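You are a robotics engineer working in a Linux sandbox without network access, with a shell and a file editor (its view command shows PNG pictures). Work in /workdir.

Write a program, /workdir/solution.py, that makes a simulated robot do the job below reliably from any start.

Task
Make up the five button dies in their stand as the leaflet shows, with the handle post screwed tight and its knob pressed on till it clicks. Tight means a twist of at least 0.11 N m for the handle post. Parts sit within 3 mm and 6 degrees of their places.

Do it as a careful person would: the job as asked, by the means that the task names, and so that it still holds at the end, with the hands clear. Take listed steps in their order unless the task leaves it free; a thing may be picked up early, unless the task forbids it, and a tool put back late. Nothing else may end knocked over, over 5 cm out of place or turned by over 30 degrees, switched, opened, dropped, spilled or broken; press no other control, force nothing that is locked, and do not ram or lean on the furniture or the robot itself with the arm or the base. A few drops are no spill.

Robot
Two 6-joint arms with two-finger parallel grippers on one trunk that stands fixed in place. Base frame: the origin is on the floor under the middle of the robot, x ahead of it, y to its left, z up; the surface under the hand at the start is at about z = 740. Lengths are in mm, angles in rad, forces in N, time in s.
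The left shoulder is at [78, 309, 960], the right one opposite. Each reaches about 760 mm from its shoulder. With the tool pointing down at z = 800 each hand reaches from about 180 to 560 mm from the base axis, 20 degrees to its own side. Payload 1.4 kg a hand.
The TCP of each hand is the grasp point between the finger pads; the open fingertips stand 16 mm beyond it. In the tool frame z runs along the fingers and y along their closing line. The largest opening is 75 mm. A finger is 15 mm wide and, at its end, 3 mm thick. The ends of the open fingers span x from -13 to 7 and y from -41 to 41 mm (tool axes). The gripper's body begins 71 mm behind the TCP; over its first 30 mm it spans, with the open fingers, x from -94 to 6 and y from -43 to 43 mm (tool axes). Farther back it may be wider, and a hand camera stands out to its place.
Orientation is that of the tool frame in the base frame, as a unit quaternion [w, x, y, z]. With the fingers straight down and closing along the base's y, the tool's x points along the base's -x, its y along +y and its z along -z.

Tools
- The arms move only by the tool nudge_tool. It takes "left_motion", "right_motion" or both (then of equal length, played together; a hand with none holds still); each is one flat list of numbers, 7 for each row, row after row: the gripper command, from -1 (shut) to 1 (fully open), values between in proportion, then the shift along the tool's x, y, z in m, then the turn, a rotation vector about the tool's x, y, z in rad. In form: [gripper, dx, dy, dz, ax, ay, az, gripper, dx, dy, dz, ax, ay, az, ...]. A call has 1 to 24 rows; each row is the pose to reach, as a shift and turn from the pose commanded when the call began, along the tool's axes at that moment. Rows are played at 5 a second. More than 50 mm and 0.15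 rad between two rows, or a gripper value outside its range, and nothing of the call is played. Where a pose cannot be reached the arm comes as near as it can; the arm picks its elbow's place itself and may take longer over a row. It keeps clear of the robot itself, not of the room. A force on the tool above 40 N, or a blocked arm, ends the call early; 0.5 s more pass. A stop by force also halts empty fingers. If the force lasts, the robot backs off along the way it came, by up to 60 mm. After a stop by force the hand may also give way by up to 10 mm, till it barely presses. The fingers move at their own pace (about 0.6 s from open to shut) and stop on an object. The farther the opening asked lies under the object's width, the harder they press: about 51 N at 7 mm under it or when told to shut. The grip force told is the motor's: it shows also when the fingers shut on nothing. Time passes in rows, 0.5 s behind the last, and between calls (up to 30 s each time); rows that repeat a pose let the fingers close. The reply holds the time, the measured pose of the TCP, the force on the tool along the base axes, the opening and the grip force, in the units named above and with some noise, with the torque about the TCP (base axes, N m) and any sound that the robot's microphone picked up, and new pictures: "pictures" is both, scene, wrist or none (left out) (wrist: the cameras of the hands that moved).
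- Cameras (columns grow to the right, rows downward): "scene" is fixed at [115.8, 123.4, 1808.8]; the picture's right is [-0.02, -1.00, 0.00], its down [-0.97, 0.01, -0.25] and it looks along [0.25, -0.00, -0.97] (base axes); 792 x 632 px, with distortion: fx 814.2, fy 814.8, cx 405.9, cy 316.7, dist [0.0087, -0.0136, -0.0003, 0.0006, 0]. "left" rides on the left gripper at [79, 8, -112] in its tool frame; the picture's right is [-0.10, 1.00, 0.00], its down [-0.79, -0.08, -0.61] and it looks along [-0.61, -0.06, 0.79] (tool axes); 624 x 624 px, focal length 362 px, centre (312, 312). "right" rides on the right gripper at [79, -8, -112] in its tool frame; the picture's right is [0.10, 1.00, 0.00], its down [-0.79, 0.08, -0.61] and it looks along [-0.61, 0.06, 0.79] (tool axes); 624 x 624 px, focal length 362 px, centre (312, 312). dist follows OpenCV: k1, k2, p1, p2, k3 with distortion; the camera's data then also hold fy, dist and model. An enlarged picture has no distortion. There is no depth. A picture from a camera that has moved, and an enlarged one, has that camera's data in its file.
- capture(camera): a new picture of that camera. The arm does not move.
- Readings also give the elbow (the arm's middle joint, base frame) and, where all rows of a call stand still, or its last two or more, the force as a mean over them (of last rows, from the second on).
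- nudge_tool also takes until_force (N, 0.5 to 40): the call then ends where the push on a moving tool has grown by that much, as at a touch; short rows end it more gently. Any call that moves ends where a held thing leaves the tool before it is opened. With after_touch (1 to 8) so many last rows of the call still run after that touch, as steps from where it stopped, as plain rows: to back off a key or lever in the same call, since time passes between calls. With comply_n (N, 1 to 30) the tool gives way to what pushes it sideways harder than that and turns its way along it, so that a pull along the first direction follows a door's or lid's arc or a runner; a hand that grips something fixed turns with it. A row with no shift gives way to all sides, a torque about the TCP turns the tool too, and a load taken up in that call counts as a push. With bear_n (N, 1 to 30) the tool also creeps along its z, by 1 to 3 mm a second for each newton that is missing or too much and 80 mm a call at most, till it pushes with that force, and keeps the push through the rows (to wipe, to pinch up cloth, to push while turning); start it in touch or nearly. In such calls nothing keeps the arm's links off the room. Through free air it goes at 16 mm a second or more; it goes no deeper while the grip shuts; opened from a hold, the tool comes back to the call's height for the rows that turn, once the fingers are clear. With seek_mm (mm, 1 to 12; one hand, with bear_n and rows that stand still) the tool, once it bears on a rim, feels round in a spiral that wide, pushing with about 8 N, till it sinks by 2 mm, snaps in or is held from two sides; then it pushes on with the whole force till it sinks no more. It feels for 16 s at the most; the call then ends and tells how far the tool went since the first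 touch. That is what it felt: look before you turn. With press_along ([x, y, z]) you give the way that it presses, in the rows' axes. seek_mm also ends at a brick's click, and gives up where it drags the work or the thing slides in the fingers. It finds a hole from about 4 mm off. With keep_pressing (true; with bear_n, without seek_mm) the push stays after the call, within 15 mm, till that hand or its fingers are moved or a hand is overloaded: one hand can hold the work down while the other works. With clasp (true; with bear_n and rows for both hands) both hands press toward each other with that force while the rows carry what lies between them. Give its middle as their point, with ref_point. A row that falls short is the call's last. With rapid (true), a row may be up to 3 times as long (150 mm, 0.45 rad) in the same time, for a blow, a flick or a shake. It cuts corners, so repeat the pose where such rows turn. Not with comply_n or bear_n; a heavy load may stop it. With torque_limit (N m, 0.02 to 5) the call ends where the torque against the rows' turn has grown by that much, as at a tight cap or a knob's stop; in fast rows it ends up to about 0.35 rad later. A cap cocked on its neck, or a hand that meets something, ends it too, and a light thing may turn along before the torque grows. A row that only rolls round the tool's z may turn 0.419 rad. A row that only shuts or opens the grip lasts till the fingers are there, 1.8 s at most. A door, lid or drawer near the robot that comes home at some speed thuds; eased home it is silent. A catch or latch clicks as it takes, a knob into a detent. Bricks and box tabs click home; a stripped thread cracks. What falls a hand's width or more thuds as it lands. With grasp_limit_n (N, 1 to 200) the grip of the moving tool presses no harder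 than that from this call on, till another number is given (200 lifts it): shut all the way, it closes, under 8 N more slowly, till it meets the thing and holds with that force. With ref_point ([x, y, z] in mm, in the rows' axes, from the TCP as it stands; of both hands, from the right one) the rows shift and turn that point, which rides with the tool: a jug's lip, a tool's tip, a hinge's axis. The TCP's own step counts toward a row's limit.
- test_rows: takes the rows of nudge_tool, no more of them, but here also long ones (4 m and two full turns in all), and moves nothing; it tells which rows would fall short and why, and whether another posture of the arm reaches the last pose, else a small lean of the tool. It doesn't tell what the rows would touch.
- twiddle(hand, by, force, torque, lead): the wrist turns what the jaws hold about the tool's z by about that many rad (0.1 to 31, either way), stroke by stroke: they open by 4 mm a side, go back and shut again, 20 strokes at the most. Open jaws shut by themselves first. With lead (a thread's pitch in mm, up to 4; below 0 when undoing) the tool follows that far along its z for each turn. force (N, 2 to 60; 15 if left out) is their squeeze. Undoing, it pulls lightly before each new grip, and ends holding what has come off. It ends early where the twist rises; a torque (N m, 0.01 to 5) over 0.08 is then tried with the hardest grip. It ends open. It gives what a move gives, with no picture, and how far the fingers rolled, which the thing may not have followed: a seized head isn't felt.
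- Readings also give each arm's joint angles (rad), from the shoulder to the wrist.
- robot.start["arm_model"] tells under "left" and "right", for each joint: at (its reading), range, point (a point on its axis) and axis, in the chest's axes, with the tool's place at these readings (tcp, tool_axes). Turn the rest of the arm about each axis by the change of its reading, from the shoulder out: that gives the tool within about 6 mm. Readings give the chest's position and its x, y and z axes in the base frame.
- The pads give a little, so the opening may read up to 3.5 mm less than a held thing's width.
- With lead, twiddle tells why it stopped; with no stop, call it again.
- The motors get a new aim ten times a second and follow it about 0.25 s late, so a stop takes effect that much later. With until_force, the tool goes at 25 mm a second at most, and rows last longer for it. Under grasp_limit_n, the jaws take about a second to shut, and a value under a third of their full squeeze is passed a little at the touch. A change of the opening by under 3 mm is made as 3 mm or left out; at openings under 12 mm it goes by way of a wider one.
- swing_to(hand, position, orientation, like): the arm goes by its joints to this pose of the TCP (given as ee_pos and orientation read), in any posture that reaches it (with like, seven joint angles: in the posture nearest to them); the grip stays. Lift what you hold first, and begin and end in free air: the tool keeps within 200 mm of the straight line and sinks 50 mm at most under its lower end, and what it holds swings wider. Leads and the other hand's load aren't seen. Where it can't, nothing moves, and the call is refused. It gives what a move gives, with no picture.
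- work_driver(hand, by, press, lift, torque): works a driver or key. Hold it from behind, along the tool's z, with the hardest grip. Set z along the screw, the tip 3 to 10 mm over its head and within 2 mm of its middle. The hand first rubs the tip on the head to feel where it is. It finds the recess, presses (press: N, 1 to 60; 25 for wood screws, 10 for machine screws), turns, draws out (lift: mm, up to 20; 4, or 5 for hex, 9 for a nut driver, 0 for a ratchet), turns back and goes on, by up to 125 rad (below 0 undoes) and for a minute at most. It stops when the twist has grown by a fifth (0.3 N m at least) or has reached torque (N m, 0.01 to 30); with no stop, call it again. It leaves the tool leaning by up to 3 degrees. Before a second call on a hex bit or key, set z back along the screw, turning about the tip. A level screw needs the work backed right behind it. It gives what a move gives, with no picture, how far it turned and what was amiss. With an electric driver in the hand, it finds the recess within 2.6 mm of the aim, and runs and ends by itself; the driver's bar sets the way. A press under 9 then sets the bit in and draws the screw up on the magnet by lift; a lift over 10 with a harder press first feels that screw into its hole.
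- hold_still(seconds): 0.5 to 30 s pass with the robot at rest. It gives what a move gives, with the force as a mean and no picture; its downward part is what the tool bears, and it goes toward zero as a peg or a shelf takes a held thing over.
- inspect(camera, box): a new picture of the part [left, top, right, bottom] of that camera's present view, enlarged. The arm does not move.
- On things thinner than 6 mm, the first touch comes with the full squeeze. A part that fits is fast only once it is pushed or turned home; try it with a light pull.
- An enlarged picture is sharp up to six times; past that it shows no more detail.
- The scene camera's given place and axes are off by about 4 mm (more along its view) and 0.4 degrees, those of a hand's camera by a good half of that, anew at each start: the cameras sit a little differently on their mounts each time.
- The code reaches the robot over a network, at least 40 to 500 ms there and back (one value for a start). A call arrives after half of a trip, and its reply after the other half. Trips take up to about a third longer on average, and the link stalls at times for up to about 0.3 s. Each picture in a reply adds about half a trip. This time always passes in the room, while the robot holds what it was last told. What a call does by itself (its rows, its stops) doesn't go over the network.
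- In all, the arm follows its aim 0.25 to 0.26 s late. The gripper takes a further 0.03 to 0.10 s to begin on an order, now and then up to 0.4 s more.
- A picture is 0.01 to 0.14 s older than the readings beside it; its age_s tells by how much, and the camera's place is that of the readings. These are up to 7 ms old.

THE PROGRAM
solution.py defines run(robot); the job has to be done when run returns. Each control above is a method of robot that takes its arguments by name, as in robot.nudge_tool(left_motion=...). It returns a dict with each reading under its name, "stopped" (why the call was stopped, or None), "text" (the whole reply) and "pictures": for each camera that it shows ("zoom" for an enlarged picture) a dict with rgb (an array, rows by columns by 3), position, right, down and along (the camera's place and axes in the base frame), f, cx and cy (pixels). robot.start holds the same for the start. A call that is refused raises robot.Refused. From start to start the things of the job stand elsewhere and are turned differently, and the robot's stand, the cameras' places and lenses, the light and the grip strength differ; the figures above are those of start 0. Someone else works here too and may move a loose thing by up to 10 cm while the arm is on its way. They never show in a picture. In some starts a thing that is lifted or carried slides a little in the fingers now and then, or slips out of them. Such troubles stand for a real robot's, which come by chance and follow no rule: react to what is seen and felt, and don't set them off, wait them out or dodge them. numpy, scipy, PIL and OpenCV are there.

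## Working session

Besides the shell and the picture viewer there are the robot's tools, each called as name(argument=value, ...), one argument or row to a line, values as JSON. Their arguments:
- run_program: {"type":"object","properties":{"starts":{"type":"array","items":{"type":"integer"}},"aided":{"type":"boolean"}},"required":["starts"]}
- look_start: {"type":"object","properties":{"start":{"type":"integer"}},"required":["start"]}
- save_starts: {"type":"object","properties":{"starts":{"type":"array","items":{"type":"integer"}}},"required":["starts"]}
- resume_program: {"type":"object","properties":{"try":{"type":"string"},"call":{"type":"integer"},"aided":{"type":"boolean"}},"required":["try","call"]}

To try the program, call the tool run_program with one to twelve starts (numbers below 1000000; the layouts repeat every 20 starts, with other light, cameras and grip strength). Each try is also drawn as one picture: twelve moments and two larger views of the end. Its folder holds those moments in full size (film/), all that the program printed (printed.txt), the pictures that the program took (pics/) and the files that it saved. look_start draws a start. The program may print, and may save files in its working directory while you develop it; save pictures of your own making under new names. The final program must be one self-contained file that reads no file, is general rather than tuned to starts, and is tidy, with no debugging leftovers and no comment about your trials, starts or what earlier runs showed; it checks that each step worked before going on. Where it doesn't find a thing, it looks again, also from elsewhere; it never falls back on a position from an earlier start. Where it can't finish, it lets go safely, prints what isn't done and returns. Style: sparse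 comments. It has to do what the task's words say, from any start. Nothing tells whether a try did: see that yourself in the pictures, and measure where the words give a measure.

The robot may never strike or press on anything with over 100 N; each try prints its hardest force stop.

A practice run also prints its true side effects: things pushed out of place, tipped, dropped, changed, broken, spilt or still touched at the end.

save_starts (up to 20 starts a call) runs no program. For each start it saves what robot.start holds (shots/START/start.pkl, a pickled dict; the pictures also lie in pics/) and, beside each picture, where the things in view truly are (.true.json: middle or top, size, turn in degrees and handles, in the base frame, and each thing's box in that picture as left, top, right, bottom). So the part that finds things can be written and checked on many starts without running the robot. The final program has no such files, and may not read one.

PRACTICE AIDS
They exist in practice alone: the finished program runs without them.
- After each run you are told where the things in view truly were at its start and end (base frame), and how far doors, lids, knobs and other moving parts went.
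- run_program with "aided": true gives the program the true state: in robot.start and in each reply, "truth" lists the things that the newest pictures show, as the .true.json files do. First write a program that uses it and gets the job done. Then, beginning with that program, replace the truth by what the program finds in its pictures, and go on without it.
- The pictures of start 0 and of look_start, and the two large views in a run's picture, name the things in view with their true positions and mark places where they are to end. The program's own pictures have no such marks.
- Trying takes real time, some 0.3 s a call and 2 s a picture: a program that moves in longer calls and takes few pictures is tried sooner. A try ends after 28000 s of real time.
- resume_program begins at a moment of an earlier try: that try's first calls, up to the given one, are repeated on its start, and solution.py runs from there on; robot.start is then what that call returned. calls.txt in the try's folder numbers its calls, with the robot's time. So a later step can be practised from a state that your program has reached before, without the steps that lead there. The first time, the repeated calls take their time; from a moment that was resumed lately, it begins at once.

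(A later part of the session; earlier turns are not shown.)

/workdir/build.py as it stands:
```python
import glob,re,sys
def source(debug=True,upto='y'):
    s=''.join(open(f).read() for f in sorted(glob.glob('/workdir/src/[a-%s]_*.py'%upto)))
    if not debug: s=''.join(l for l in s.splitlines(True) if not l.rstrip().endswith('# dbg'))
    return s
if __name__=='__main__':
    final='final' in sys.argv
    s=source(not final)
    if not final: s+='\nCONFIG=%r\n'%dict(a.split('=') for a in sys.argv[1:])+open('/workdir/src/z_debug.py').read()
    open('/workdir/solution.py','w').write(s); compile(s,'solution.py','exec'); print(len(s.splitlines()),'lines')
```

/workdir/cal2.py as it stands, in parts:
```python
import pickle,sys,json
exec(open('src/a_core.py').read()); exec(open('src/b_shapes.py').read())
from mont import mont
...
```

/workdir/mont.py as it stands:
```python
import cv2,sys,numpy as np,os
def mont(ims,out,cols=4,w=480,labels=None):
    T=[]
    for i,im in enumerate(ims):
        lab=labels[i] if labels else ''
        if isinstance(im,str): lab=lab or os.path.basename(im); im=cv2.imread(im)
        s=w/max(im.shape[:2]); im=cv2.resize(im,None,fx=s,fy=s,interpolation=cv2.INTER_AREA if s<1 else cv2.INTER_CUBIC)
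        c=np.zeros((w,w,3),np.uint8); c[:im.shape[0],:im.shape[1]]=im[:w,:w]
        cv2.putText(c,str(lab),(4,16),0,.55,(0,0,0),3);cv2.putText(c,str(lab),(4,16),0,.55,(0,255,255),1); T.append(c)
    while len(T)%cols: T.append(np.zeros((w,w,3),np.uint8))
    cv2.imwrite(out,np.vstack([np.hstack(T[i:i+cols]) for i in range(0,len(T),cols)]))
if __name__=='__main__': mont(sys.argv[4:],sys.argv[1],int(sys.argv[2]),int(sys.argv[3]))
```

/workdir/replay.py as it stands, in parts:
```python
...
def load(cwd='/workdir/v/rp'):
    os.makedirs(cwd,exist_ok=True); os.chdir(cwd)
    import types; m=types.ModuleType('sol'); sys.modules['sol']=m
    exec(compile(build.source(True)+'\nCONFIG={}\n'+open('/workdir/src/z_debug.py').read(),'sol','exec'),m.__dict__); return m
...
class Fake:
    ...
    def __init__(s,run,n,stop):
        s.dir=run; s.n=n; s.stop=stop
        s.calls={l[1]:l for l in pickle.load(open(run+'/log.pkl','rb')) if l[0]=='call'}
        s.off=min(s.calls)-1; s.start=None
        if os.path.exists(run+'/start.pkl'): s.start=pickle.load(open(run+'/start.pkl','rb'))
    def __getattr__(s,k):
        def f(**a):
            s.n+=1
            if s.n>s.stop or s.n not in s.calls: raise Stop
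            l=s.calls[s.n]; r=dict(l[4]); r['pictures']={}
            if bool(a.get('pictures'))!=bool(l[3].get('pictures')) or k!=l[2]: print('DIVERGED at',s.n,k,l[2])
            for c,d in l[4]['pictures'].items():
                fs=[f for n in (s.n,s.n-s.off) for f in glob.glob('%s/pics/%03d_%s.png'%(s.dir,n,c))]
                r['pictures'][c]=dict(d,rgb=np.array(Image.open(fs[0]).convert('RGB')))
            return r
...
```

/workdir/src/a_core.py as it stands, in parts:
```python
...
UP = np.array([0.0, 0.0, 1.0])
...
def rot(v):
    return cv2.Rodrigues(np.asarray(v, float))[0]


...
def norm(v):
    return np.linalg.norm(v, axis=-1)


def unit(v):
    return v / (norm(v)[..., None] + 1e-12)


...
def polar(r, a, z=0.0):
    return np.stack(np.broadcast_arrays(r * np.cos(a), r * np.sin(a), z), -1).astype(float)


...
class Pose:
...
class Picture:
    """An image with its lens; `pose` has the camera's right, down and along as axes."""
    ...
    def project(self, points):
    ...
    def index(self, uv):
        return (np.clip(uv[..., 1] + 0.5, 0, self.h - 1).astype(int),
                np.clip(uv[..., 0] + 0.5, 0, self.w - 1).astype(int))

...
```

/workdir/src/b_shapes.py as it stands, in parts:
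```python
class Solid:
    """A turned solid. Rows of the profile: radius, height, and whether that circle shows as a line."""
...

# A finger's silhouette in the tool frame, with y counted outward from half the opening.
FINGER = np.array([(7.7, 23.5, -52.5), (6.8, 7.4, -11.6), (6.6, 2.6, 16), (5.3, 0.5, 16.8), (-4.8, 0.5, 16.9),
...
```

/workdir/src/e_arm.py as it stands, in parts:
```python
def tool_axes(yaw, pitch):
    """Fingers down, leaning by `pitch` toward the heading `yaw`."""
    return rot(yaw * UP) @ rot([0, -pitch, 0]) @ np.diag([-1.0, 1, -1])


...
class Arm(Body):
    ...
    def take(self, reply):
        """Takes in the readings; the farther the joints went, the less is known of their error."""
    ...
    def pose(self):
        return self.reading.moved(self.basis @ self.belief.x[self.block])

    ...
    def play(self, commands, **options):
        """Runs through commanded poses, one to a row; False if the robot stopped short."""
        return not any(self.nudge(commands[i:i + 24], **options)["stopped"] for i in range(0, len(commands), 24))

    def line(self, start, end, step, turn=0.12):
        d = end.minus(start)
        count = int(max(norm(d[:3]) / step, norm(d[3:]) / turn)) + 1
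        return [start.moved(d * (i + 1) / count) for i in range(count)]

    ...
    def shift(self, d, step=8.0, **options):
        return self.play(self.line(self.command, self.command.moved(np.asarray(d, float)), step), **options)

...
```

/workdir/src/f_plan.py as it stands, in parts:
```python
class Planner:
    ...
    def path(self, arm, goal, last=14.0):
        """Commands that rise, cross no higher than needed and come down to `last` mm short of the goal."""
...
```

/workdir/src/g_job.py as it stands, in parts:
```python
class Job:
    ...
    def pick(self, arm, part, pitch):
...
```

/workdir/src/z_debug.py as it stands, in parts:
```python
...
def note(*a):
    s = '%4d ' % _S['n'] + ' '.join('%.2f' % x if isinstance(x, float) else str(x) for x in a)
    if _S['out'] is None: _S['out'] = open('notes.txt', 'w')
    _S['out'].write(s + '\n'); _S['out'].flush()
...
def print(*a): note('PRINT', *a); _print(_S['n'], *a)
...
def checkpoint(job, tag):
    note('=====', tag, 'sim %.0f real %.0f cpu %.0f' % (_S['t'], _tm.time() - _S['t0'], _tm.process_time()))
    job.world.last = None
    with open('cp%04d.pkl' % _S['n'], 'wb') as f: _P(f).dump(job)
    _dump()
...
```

View /workdir/v/a.png

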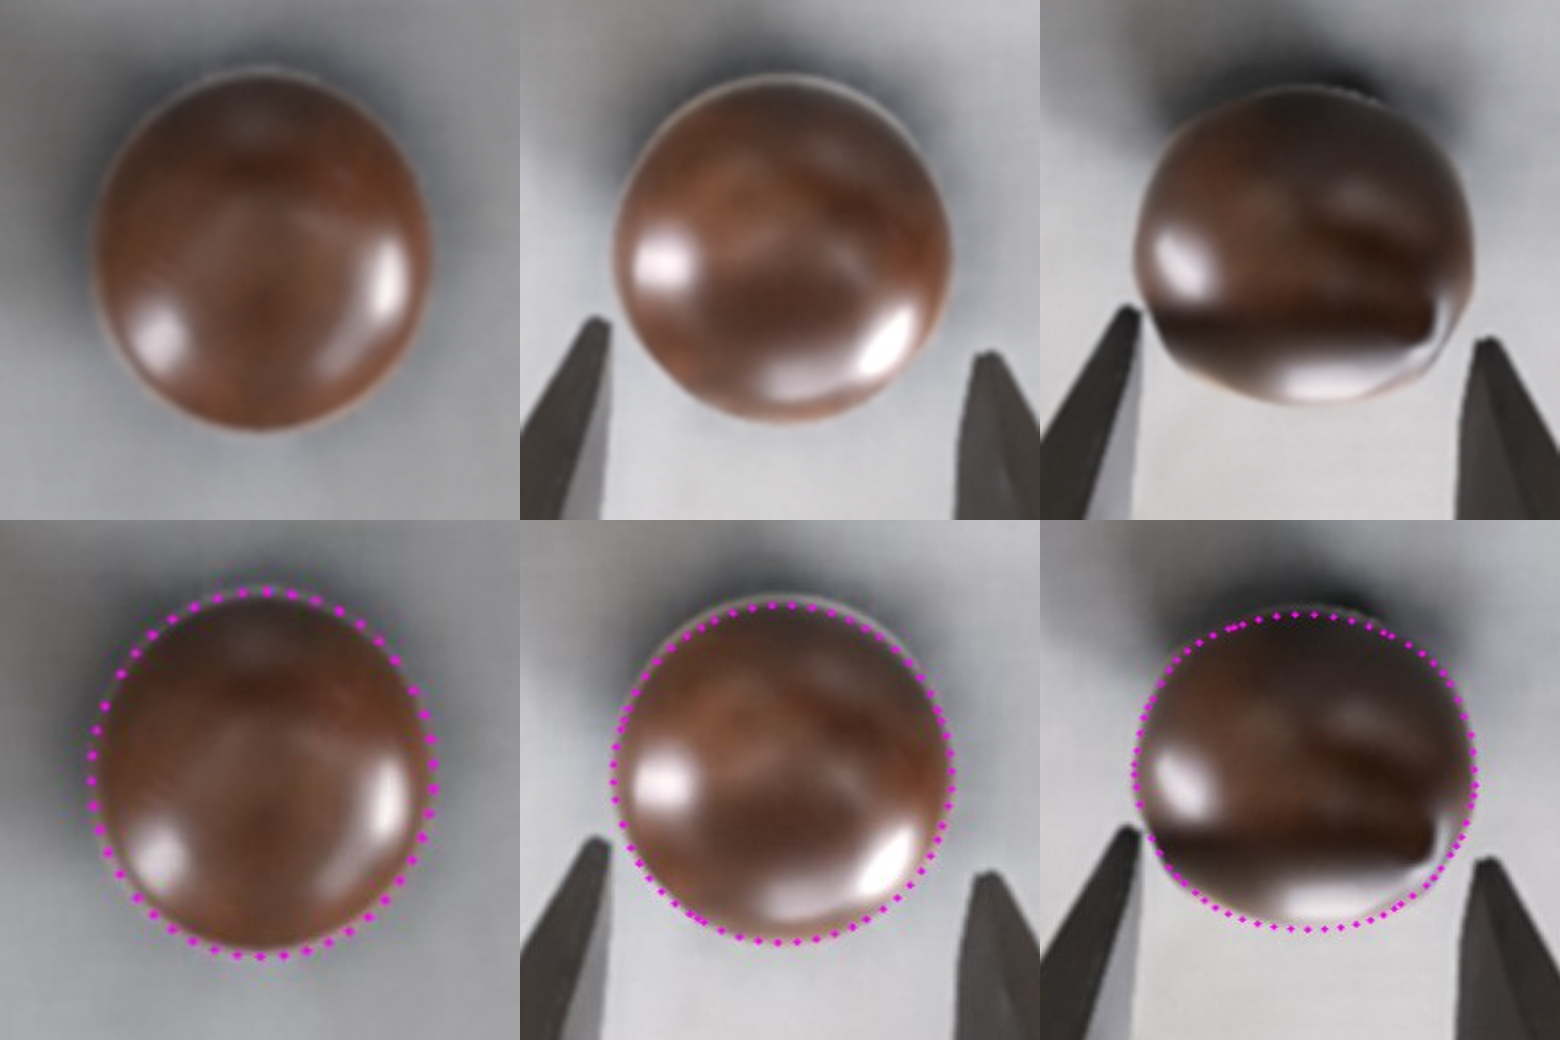

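```bash
cd /workdir && python3 - <<'E'
import pickle
L=[l for l in pickle.load(open('runs/014_start0/log.pkl','rb')) if l[0]=='call']
for l in L[3:8]: print(l[1],l[2],[k for k in l[4] if not k.startswith(('left','right'))], str(l[4].get('truth'))[:600])
E
cat > e1.py <<'E'
def experiment(job):
    part=job.world.parts[-1]; R=job.robot
    arm=job.arms[1]
    job.pick(arm,part,0.0)
    arm.shift(170*UP,15)
    checkpoint(job,'k')
    sc=job.scene.pose()
    for i,(yaw,roll) in enumerate(((0.6,np.pi/2),(0.6,0.0))):
        p=np.array([480,-20,1050.])
        v=unit(p-sc.p); z=polar(1.0,yaw); z=unit(z-v*(z@v))
        if i: z=unit(z-1.2*v)
        y=v-z*(z@v) if not i else np.cross(v,z); y=unit(y)
        for s in (1,-1):
            Rm=np.c_[np.cross(s*y,z),s*y,z]
            qx,qy,qz,qw=Rotation.from_matrix(Rm).as_quat()
            try: r=R.swing_to(hand='right',position=p.tolist(),orientation=[qw,qx,qy,qz]); break
            except R.Refused: pass
        arm.take(r)
        pic=Picture(R.capture(camera='scene')['pictures']['scene'])
        u=pic.project(arm.reading([0,0,8]))
        r=R.inspect(camera='scene',box=[int(u[0]-45),int(u[1]-45),int(u[0]+45),int(u[1]+45)])
        note(arm.reading.p,arm.reading.R,r.get('truth'))
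E
python3 build.py cp=013_start0/cp0553.pkl exp=e1.py
```

```text
557 nudge_tool ['stopped', 'text', 'time_s', 'chest position', 'chest axes', 'truth', 'pictures'] [{'name': 'die stand', 'centre': [374.0, 142.0, 759.0], 'size': [194.0, 194.0, 38.0], 'yaw': -130.0, 'tilt': 0, 'foot_top_z': [740.0, 778.0]}, {'name': 'smallest anvil', 'centre': [358.0, 204.0, 780.0], 'size': [19.0, 19.0, 28.0], 'yaw': -63.0, 'tilt': 0, 'foot_top_z': [766.0, 794.0]}, {'name': 'smallest brass sleeve', 'centre': [358.0, 204.0, 793.0], 'size': [27.0, 27.0, 30.0], 'yaw': -112.0, 'tilt': 0, 'foot_top_z': [778.0, 808.0]}, {'name': 'yellow plunger', 'centre': [358.0, 203.0, 813.0], 'size': [25.0, 25.0, 37.0], 'yaw': 28.0, 'tilt': 0, 'foot_top_z': [794.0, 831.0]}, {'name': 'small an
558 nudge_tool ['stopped', 'text', 'time_s', 'chest position', 'chest axes', 'truth', 'pictures'] [{'name': 'die stand', 'centre': [374.0, 142.0, 759.0], 'size': [194.0, 194.0, 38.0], 'yaw': -130.0, 'tilt': 0, 'foot_top_z': [740.0, 778.0]}, {'name': 'smallest anvil', 'centre': [358.0, 204.0, 780.0], 'size': [19.0, 19.0, 28.0], 'yaw': -63.0, 'tilt': 0, 'foot_top_z': [766.0, 794.0]}, {'name': 'smallest brass sleeve', 'centre': [358.0, 204.0, 793.0], 'size': [27.0, 27.0, 30.0], 'yaw': -112.0, 'tilt': 0, 'foot_top_z': [778.0, 808.0]}, {'name': 'yellow plunger', 'centre': [358.0, 203.0, 813.0], 'size': [25.0, 25.0, 37.0], 'yaw': 28.0, 'tilt': 0, 'foot_top_z': [794.0, 831.0]}, {'name': 'small an
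559 nudge_tool ['stopped', 'text', 'time_s', 'chest position', 'chest axes', 'truth', 'pictures'] [{'name': 'die stand', 'centre': [374.0, 142.0, 759.0], 'size': [194.0, 194.0, 38.0], 'yaw': -130.0, 'tilt': 0, 'foot_top_z': [740.0, 778.0]}, {'name': 'smallest anvil', 'centre': [358.0, 204.0, 780.0], 'size': [19.0, 19.0, 28.0], 'yaw': -63.0, 'tilt': 0, 'foot_top_z': [766.0, 794.0]}, {'name': 'smallest brass sleeve', 'centre': [358.0, 204.0, 793.0], 'size': [27.0, 27.0, 30.0], 'yaw': -112.0, 'tilt': 0, 'foot_top_z': [778.0, 808.0]}, {'name': 'yellow plunger', 'centre': [358.0, 203.0, 813.0], 'size': [25.0, 25.0, 37.0], 'yaw': 28.0, 'tilt': 0, 'foot_top_z': [794.0, 831.0]}, {'name': 'small an
560 capture ['stopped', 'text', 'taken', 'truth', 'pictures'] [{'name': 'die stand', 'centre': [374.0, 142.0, 759.0], 'size': [194.0, 194.0, 38.0], 'yaw': -130.0, 'tilt': 0, 'foot_top_z': [740.0, 778.0]}, {'name': 'smallest anvil', 'centre': [358.0, 204.0, 780.0], 'size': [19.0, 19.0, 28.0], 'yaw': -63.0, 'tilt': 0, 'foot_top_z': [766.0, 794.0]}, {'name': 'smallest brass sleeve', 'centre': [358.0, 204.0, 793.0], 'size': [27.0, 27.0, 30.0], 'yaw': -112.0, 'tilt': 0, 'foot_top_z': [778.0, 808.0]}, {'name': 'yellow plunger', 'centre': [358.0, 203.0, 813.0], 'size': [25.0, 25.0, 37.0], 'yaw': 28.0, 'tilt': 0, 'foot_top_z': [794.0, 831.0]}, {'name': 'small an
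561 nudge_tool ['stopped', 'text', 'time_s', 'chest position', 'chest axes', 'truth', 'pictures'] [{'name': 'die stand', 'centre': [374.0, 142.0, 759.0], 'size': [194.0, 194.0, 38.0], 'yaw': -130.0, 'tilt': 0, 'foot_top_z': [740.0, 778.0]}, {'name': 'smallest anvil', 'centre': [358.0, 204.0, 780.0], 'size': [19.0, 19.0, 28.0], 'yaw': -63.0, 'tilt': 0, 'foot_top_z': [766.0, 794.0]}, {'name': 'smallest brass sleeve', 'centre': [358.0, 204.0, 793.0], 'size': [27.0, 27.0, 30.0], 'yaw': -112.0, 'tilt': 0, 'foot_top_z': [778.0, 808.0]}, {'name': 'yellow plunger', 'centre': [358.0, 203.0, 813.0], 'size': [25.0, 25.0, 37.0], 'yaw': 28.0, 'tilt': 0, 'foot_top_z': [794.0, 831.0]}, {'name': 'small an
1433 lines
```

resume_program(
  try="013_start0",
  call=553,
  aided=true,
)

```text
start 0: the program ran to its end; ended at 1509 s after 9 calls; force stops 0; side effects: die knob is still touched; picture: runs/015_start0/film.png
truly, at the start (base frame, mm): die stand middle [375.0, 142.0, 759.0], turned -130.0 degrees; smallest anvil middle [302.0, 375.0, 758.0], turned -90.0 degrees; smallest brass sleeve middle [285.0, -100.0, 759.0], turned -92.0 degrees; yellow plunger middle [464.0, -255.0, 762.0], turned -92.0 degrees; small anvil middle [377.0, -104.0, 758.0], turned -92.0 degrees; small brass sleeve middle [393.0, 449.0, 759.0], turned -90.0 degrees; green plunger middle [485.0, 524.0, 762.0], turned -90.0 degrees; medium anvil middle [394.0, 375.0, 758.0], turned -90.0 degrees; medium brass sleeve middle [469.0, -107.0, 759.0], turned -92.0 degrees; red plunger middle [393.0, 523.0, 762.0], turned -90.0 degrees; large anvil middle [372.0, -252.0, 758.0], turned -92.0 degrees; large brass sleeve middle [301.0, 449.0, 759.0], turned -90.0 degrees; blue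 plunger middle [374.0, -178.0, 762.0], turned -92.0 degrees; largest anvil middle [485.0, 450.0, 758.0], turned -90.0 degrees; largest brass sleeve middle [282.0, -174.0, 759.0], turned -92.0 degrees; black plunger middle [486.0, 376.0, 762.0], turned -90.0 degrees
truly, at the end (base frame, mm): die stand middle [374.0, 142.0, 759.0], turned -130.0 degrees; smallest brass sleeve middle [358.0, 204.0, 793.0], turned -112.0 degrees; yellow plunger middle [358.0, 203.0, 813.0], turned 28.0 degrees; small brass sleeve middle [310.0, 146.0, 793.0], turned -180.0 degrees; green plunger middle [310.0, 146.0, 813.0], turned -120.0 degrees; medium brass sleeve middle [351.0, 82.0, 793.0], turned -62.0 degrees; red plunger middle [350.0, 82.0, 813.0], turned -135.0 degrees; large brass sleeve middle [424.0, 102.0, 793.0], turned -165.0 degrees; blue plunger middle [423.0, 102.0, 813.0], turned -2.0 degrees; largest brass sleeve middle [428.0, 176.0, 793.0], turned -17.0 degrees; black plunger middle [427.0, 176.0, 813.0], turned -105.0 degrees; handle post middle [374.0, 142.0, 814.0], turned -15.0 degrees; handle knob middle [280.0, -249.0, 925.0], turned -92.0 degrees; grey die tray middle [374.0, -178.0, 746.0], turned -92.0 degrees; cream die tray middle [393.0, 449.0, 746.0], turned -90.0 degrees; leaflet middle [656.0, 52.0, 873.0], turned -93.0 degrees
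Traceback (most recent call last):
  File "solution.py", line 1429, in run
    if 'exp' in CONFIG: exec(open('/workdir/' + CONFIG['exp']).read(), globals()); experiment(Job(r))
                                                                                   ~~~~~~~~~~^^^^^^^^
  File "<string>", line 18, in experiment
UnboundLocalError: cannot access local variable 'r' where it is not associated with a value
```

```bash
cd /workdir && cat runs/015*/notes.txt | cut -c1-1500 | grep -v went; ls runs/015*/pics; python3 mont.py v/a.png 2 760 runs/015*/pics/*zoom*.png
```

```text
 556 lost tray 0.09
 556 look right knob:81 [-1.7 -2.9  3.3] [-0.2 -0.1  0.3]
 557 at grasp off [-0.54 -0.66  1.06] lag [ 0.43 -1.48 -4.45]
 558 gap 38.00 41.40
 559 look right knob:80 [-0.2 -0.5  0.4] [ 0.  -0.1 -0. ]
 559 in hand [-1.3   0.41 16.56] [-0.01 -0.   -1.  ]
 560 ===== k sim 1508 real 21 cpu 1
 560 REFUSED swing_to it found no way there; nothing moved
 561 REFUSED swing_to it found no way there; nothing moved
 562 Traceback (most recent call last):
  File "solution.py", line 1429, in run
    if 'exp' in CONFIG: exec(open('/workdir/' + CONFIG['exp']).read(), globals()); experiment(Job(r))
                                                                                   ~~~~~~~~~~^^^^^^^^
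  File "<string>", line 18, in experiment
UnboundLocalError: cannot access local variable 'r' where it is not associated with a value

 562 END sim 1508 real 22 cpu 1
614_left.json
614_left.png
617_right.json
617_right.png
620_right.json
620_right.png[ WARN:0@0.008] global loadsave.cpp:275 findDecoder imread_('runs/015*/pics/*zoom*.png'): can't open/read file: check file path/integrity
Traceback (most recent call last):
  File "/workdir/mont.py", line 12, in <module>
    if __name__=='__main__': mont(sys.argv[4:],sys.argv[1],int(sys.argv[2]),int(sys.argv[3]))
                             ~~~~^^^^^^^^^^^^^^^^^^^^^^^^^^^^^^^^^^^^^^^^^^^^^^^^^^^^^^^^^^^^
  File "/workdir/mont.py", line 7, in mont
    s=w/max(im.shape[:2]); im=cv2.resize(im,None,fx=s,fy=s,interpolation=cv2.INTER_AREA if s<1 else cv2.INTER_CUBIC)
            ^^^^^^^^
AttributeError: 'NoneType' object has no attribute 'shape'
```

View /workdir/v/a.png

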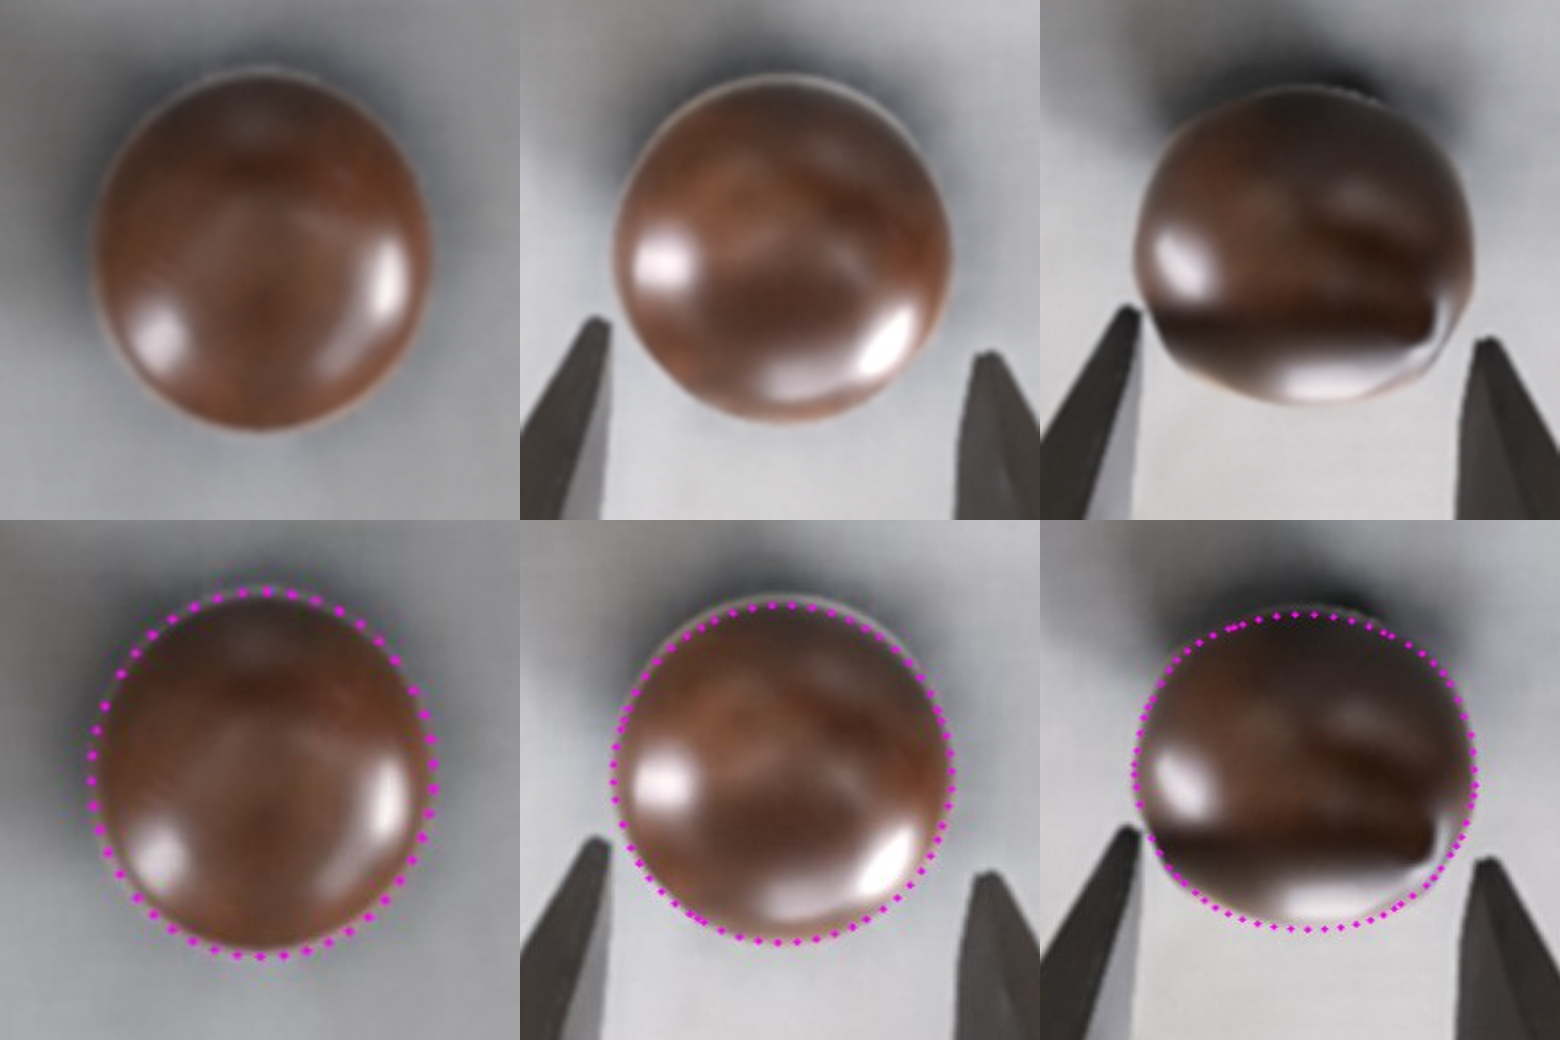

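```bash
cd /workdir && cat > e1.py <<'E'
def experiment(job):
    part=job.world.parts[-1]; R=job.robot
    arm=job.arms[1]
    sc=job.scene.pose()
    for i,(pitch,roll) in enumerate(((1.15,1.57),(1.15,0.0),(2.0,0.0))):
        yaw=0.5
        goal=Pose([520,-60,1020.+60*(i==2)],tool_axes(yaw,pitch)@rot([0,0,roll]))
        arm.play(arm.line(arm.command,goal,25))
        pic=Picture(R.capture(camera='scene')['pictures']['scene'])
        u=pic.project(arm.reading([0,0,8]))
        r=R.inspect(camera='scene',box=[int(u[0]-45),int(u[1]-45),int(u[0]+45),int(u[1]+45)])
        note(arm.reading.p,arm.reading.R[:,2]@unit(arm.reading.p-sc.p),norm(arm.reading.p-sc.p),r['pictures']['zoom']['f'],r['pictures']['zoom']['rgb'].shape,[t for t in r.get('truth') if 'knob' in t['name']])
E
python3 build.py cp=015_start0/cp0560.pkl exp=e1.py
```

```text
1433 lines
```

resume_program(
  try="015_start0",
  call=560,
  aided=true,
)

```text
start 0: the program ran to its end; ended at 1522 s after 9 calls; force stops 0; side effects: die knob is still touched; picture: runs/016_start0/film.png
truly, at the start (base frame, mm): die stand middle [375.0, 142.0, 759.0], turned -130.0 degrees; smallest anvil middle [302.0, 375.0, 758.0], turned -90.0 degrees; smallest brass sleeve middle [285.0, -100.0, 759.0], turned -92.0 degrees; yellow plunger middle [464.0, -255.0, 762.0], turned -92.0 degrees; small anvil middle [377.0, -104.0, 758.0], turned -92.0 degrees; small brass sleeve middle [393.0, 449.0, 759.0], turned -90.0 degrees; green plunger middle [485.0, 524.0, 762.0], turned -90.0 degrees; medium anvil middle [394.0, 375.0, 758.0], turned -90.0 degrees; medium brass sleeve middle [469.0, -107.0, 759.0], turned -92.0 degrees; red plunger middle [393.0, 523.0, 762.0], turned -90.0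 degrees; large anvil middle [372.0, -252.0, 758.0], turned -92.0 degrees; large brass sleeve middle [301.0, 449.0, 759.0], turned -90.0 degrees; blue plunger middle [374.0, -178.0, 762.0], turned -92.0 degrees; largest anvil middle [485.0, 450.0, 758.0], turned -90.0 degrees; largest brass sleeve middle [282.0, -174.0, 759.0], turned -92.0 degrees; black plunger middle [486.0, 376.0, 762.0], turned -90.0 degrees
truly, at the end (base frame, mm): die stand middle [374.0, 142.0, 759.0], turned -130.0 degrees; smallest brass sleeve middle [358.0, 204.0, 793.0], turned -112.0 degrees; yellow plunger middle [358.0, 203.0, 813.0], turned 28.0 degrees; small brass sleeve middle [310.0, 146.0, 793.0], turned -180.0 degrees; green plunger middle [310.0, 146.0, 813.0], turned -120.0 degrees; medium brass sleeve middle [351.0, 82.0, 793.0], turned -62.0 degrees; red plunger middle [350.0, 82.0, 813.0], turned -135.0 degrees; large brass sleeve middle [424.0, 102.0, 793.0], turned -165.0 degrees; blue plunger middle [423.0, 102.0, 813.0], turned -2.0 degrees; largest brass sleeve middle [428.0, 176.0, 793.0], turned -17.0 degrees; black plunger middle [427.0, 176.0, 813.0], turned -105.0 degrees; handle post middle [374.0, 142.0, 814.0], turned -15.0 degrees; handle knob middle [535.0, -57.0, 1066.0], turned -41.0 degrees; cream die tray middle [393.0, 449.0, 746.0], turned -90.0 degrees; leaflet middle [656.0, 52.0, 873.0], turned -93.0 degrees; grey die tray middle [374.0, -178.0, 746.0], turned -92.0 degrees
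```

```bash
cd /workdir && cat runs/016*/notes.txt | cut -c1-1500 | grep -v went; ls runs/016*/pics; python3 mont.py v/a.png 2 760 runs/016*/pics/*zoom*.png
```

```text
 563    text inspect 7.04 times; it has an f, cx and cy of its own
 563 [ 518.5  -60.1 1022.8] 0.63 902.44 5727.90 (632, 792, 3) [{'name': 'handle knob', 'centre': [524.0, -61.0, 1008.0], 'size': [40.0, 40.0, 30.0], 'yaw': 143.0, 'tilt': 62, 'foot_top_z': [976.0, 1040.0]}]
 566    text inspect 7.04 times; it has an f, cx and cy of its own
 566 [ 520.5  -61.5 1019.7] 0.63 906.32 5727.90 (632, 792, 3) [{'name': 'handle knob', 'centre': [525.0, -65.0, 1003.0], 'size': [40.0, 40.0, 30.0], 'yaw': -89.0, 'tilt': 62, 'foot_top_z': [972.0, 1035.0]}]
 569    text inspect 7.04 times; it has an f, cx and cy of its own
 569 [ 522.   -60.8 1080.3] -0.06 854.59 5733.20 (632, 792, 3) [{'name': 'handle knob', 'centre': [535.0, -57.0, 1066.0], 'size': [40.0, 40.0, 30.0], 'yaw': -41.0, 'tilt': 110, 'foot_top_z': [1034.0, 1097.0]}]
 569 END sim 1521 real 42 cpu 0
624_scene.json
624_scene.png
625_zoom.json
625_zoom.png
627_scene.json
627_scene.png
628_zoom.json
628_zoom.png
630_scene.json
630_scene.png
631_zoom.json
631_zoom.png
```

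View /workdir/v/a.png

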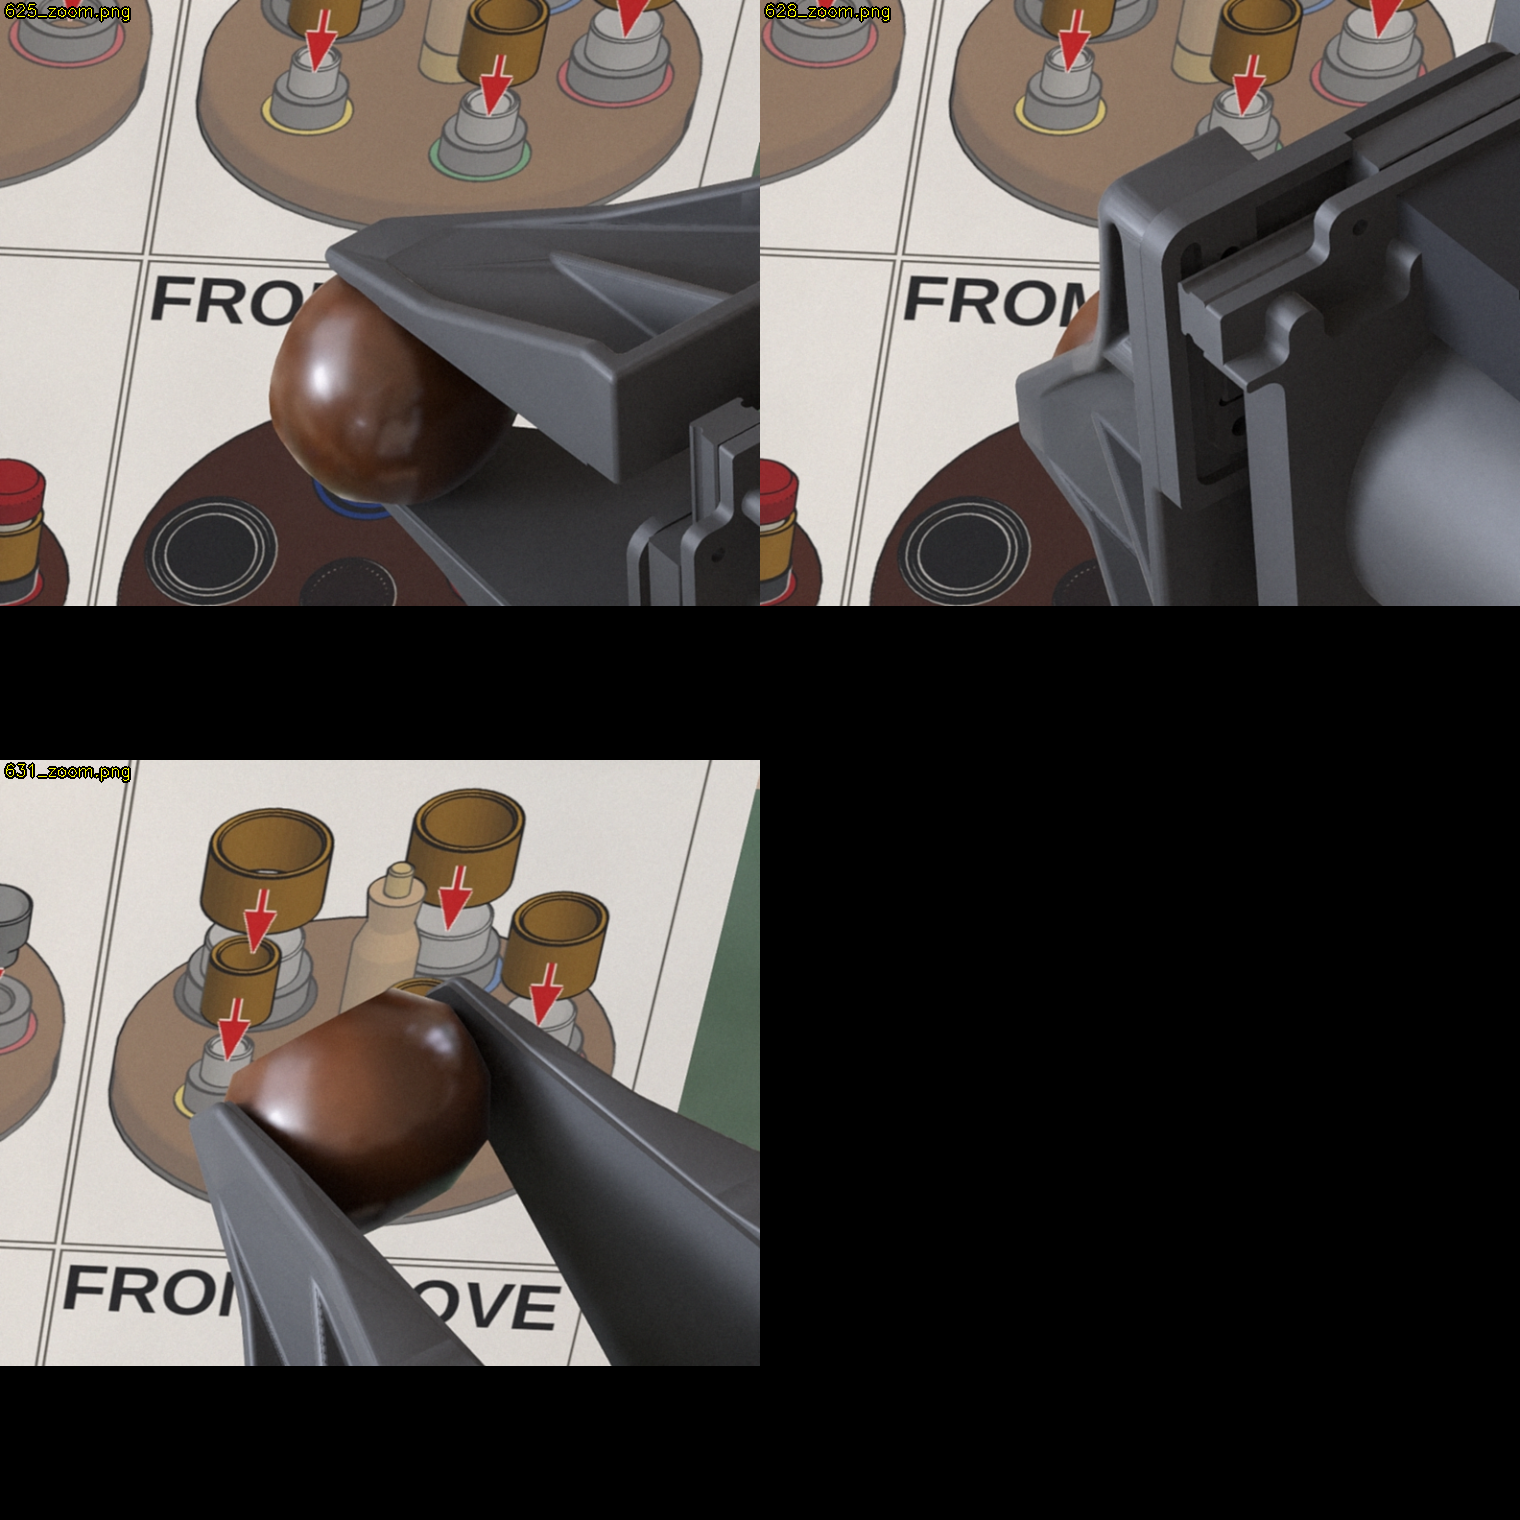

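```bash
cd /workdir && python3 - <<'E'
import cv2,numpy as np
im=cv2.imread('runs/016_start0/pics/631_zoom.png')
a=np.array([233,1075-760])*792/760; b=np.array([390,990-760])*792/760
c=(a+b)/2; x=(b-a)/np.linalg.norm(b-a); z=np.array([-x[1],x[0]])
print(np.linalg.norm(b-a)/6.59)
s=6.59/22
M=np.c_[x*s,-z*s,c-x*s*550+z*s*780]
o=cv2.warpAffine(im,M,(1100,860),flags=cv2.WARP_INVERSE_MAP|cv2.INTER_CUBIC)
o=np.clip((o/255.)**0.6*255,0,255).astype(np.uint8)
for r in range(-20,21,5):
    for h in range(0,31,5): cv2.circle(o,(550+r*22,780-h*22),3,(255,255,0),-1)
cv2.imwrite('v/a.png',o)
E
```

```text
28.23218289755184
```

View /workdir/v/a.png

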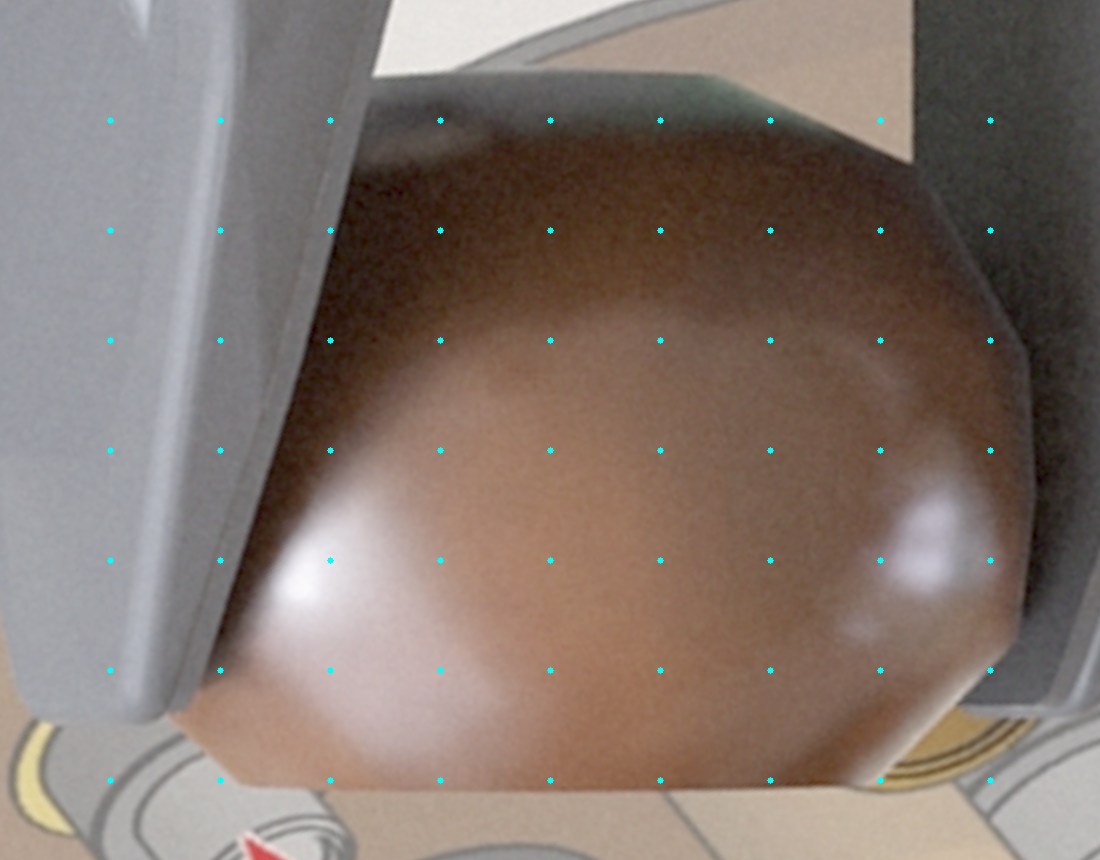

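```bash
cd /workdir && python3 - <<'E'
p='src/b_shapes.py'; s=open(p).read()
a=s.index('KNOB = '); b=s.index("# A finger's silhouette")
s=s[:a]+'''KNOB = Solid([(0, 0, 0), (13, 0, 0), (19, 6, 0), (20, 12.5, 0), (19.5, 18, 0), (15.3, 25.5, 0), (6.6, 29.7, 0), (0, 30, 0)])

'''+s[b:]
open(p,'w').write(s)
p='replay.py'; s=open(p).read()
s=s.replace("""        s.off=min(s.calls)-1; s.start=None
""","""        s.start=None
        files=sorted(glob.glob(run+'/pics/*.png'),key=lambda f:int(os.path.basename(f).split('_')[0]))
        ns=[n for n in sorted(s.calls) if s.calls[n][4]['pictures']]
        s.files=dict(zip(ns[::-1],files[::-1]))
""").replace("""                fs=[f for n in (s.n,s.n-s.off) for f in glob.glob('%s/pics/%03d_%s.png'%(s.dir,n,c))]
                r['pictures'][c]=dict(d,rgb=np.array(Image.open(fs[0]).convert('RGB')))""","""                r['pictures'][c]=dict(d,rgb=np.array(Image.open(s.files[s.n]).convert('RGB')))""")
open(p,'w').write(s)
E
python3 mont.py v/a.png 3 620 runs/015*/o0556* runs/013*/o0125* runs/013*/o0286* runs/013*/o0152* runs/013*/o0322* runs/013*/o0145*; grep -c look runs/013*/notes.txt; ls runs/013*/pics/*.png | wc -l
```

```text
139
140
```

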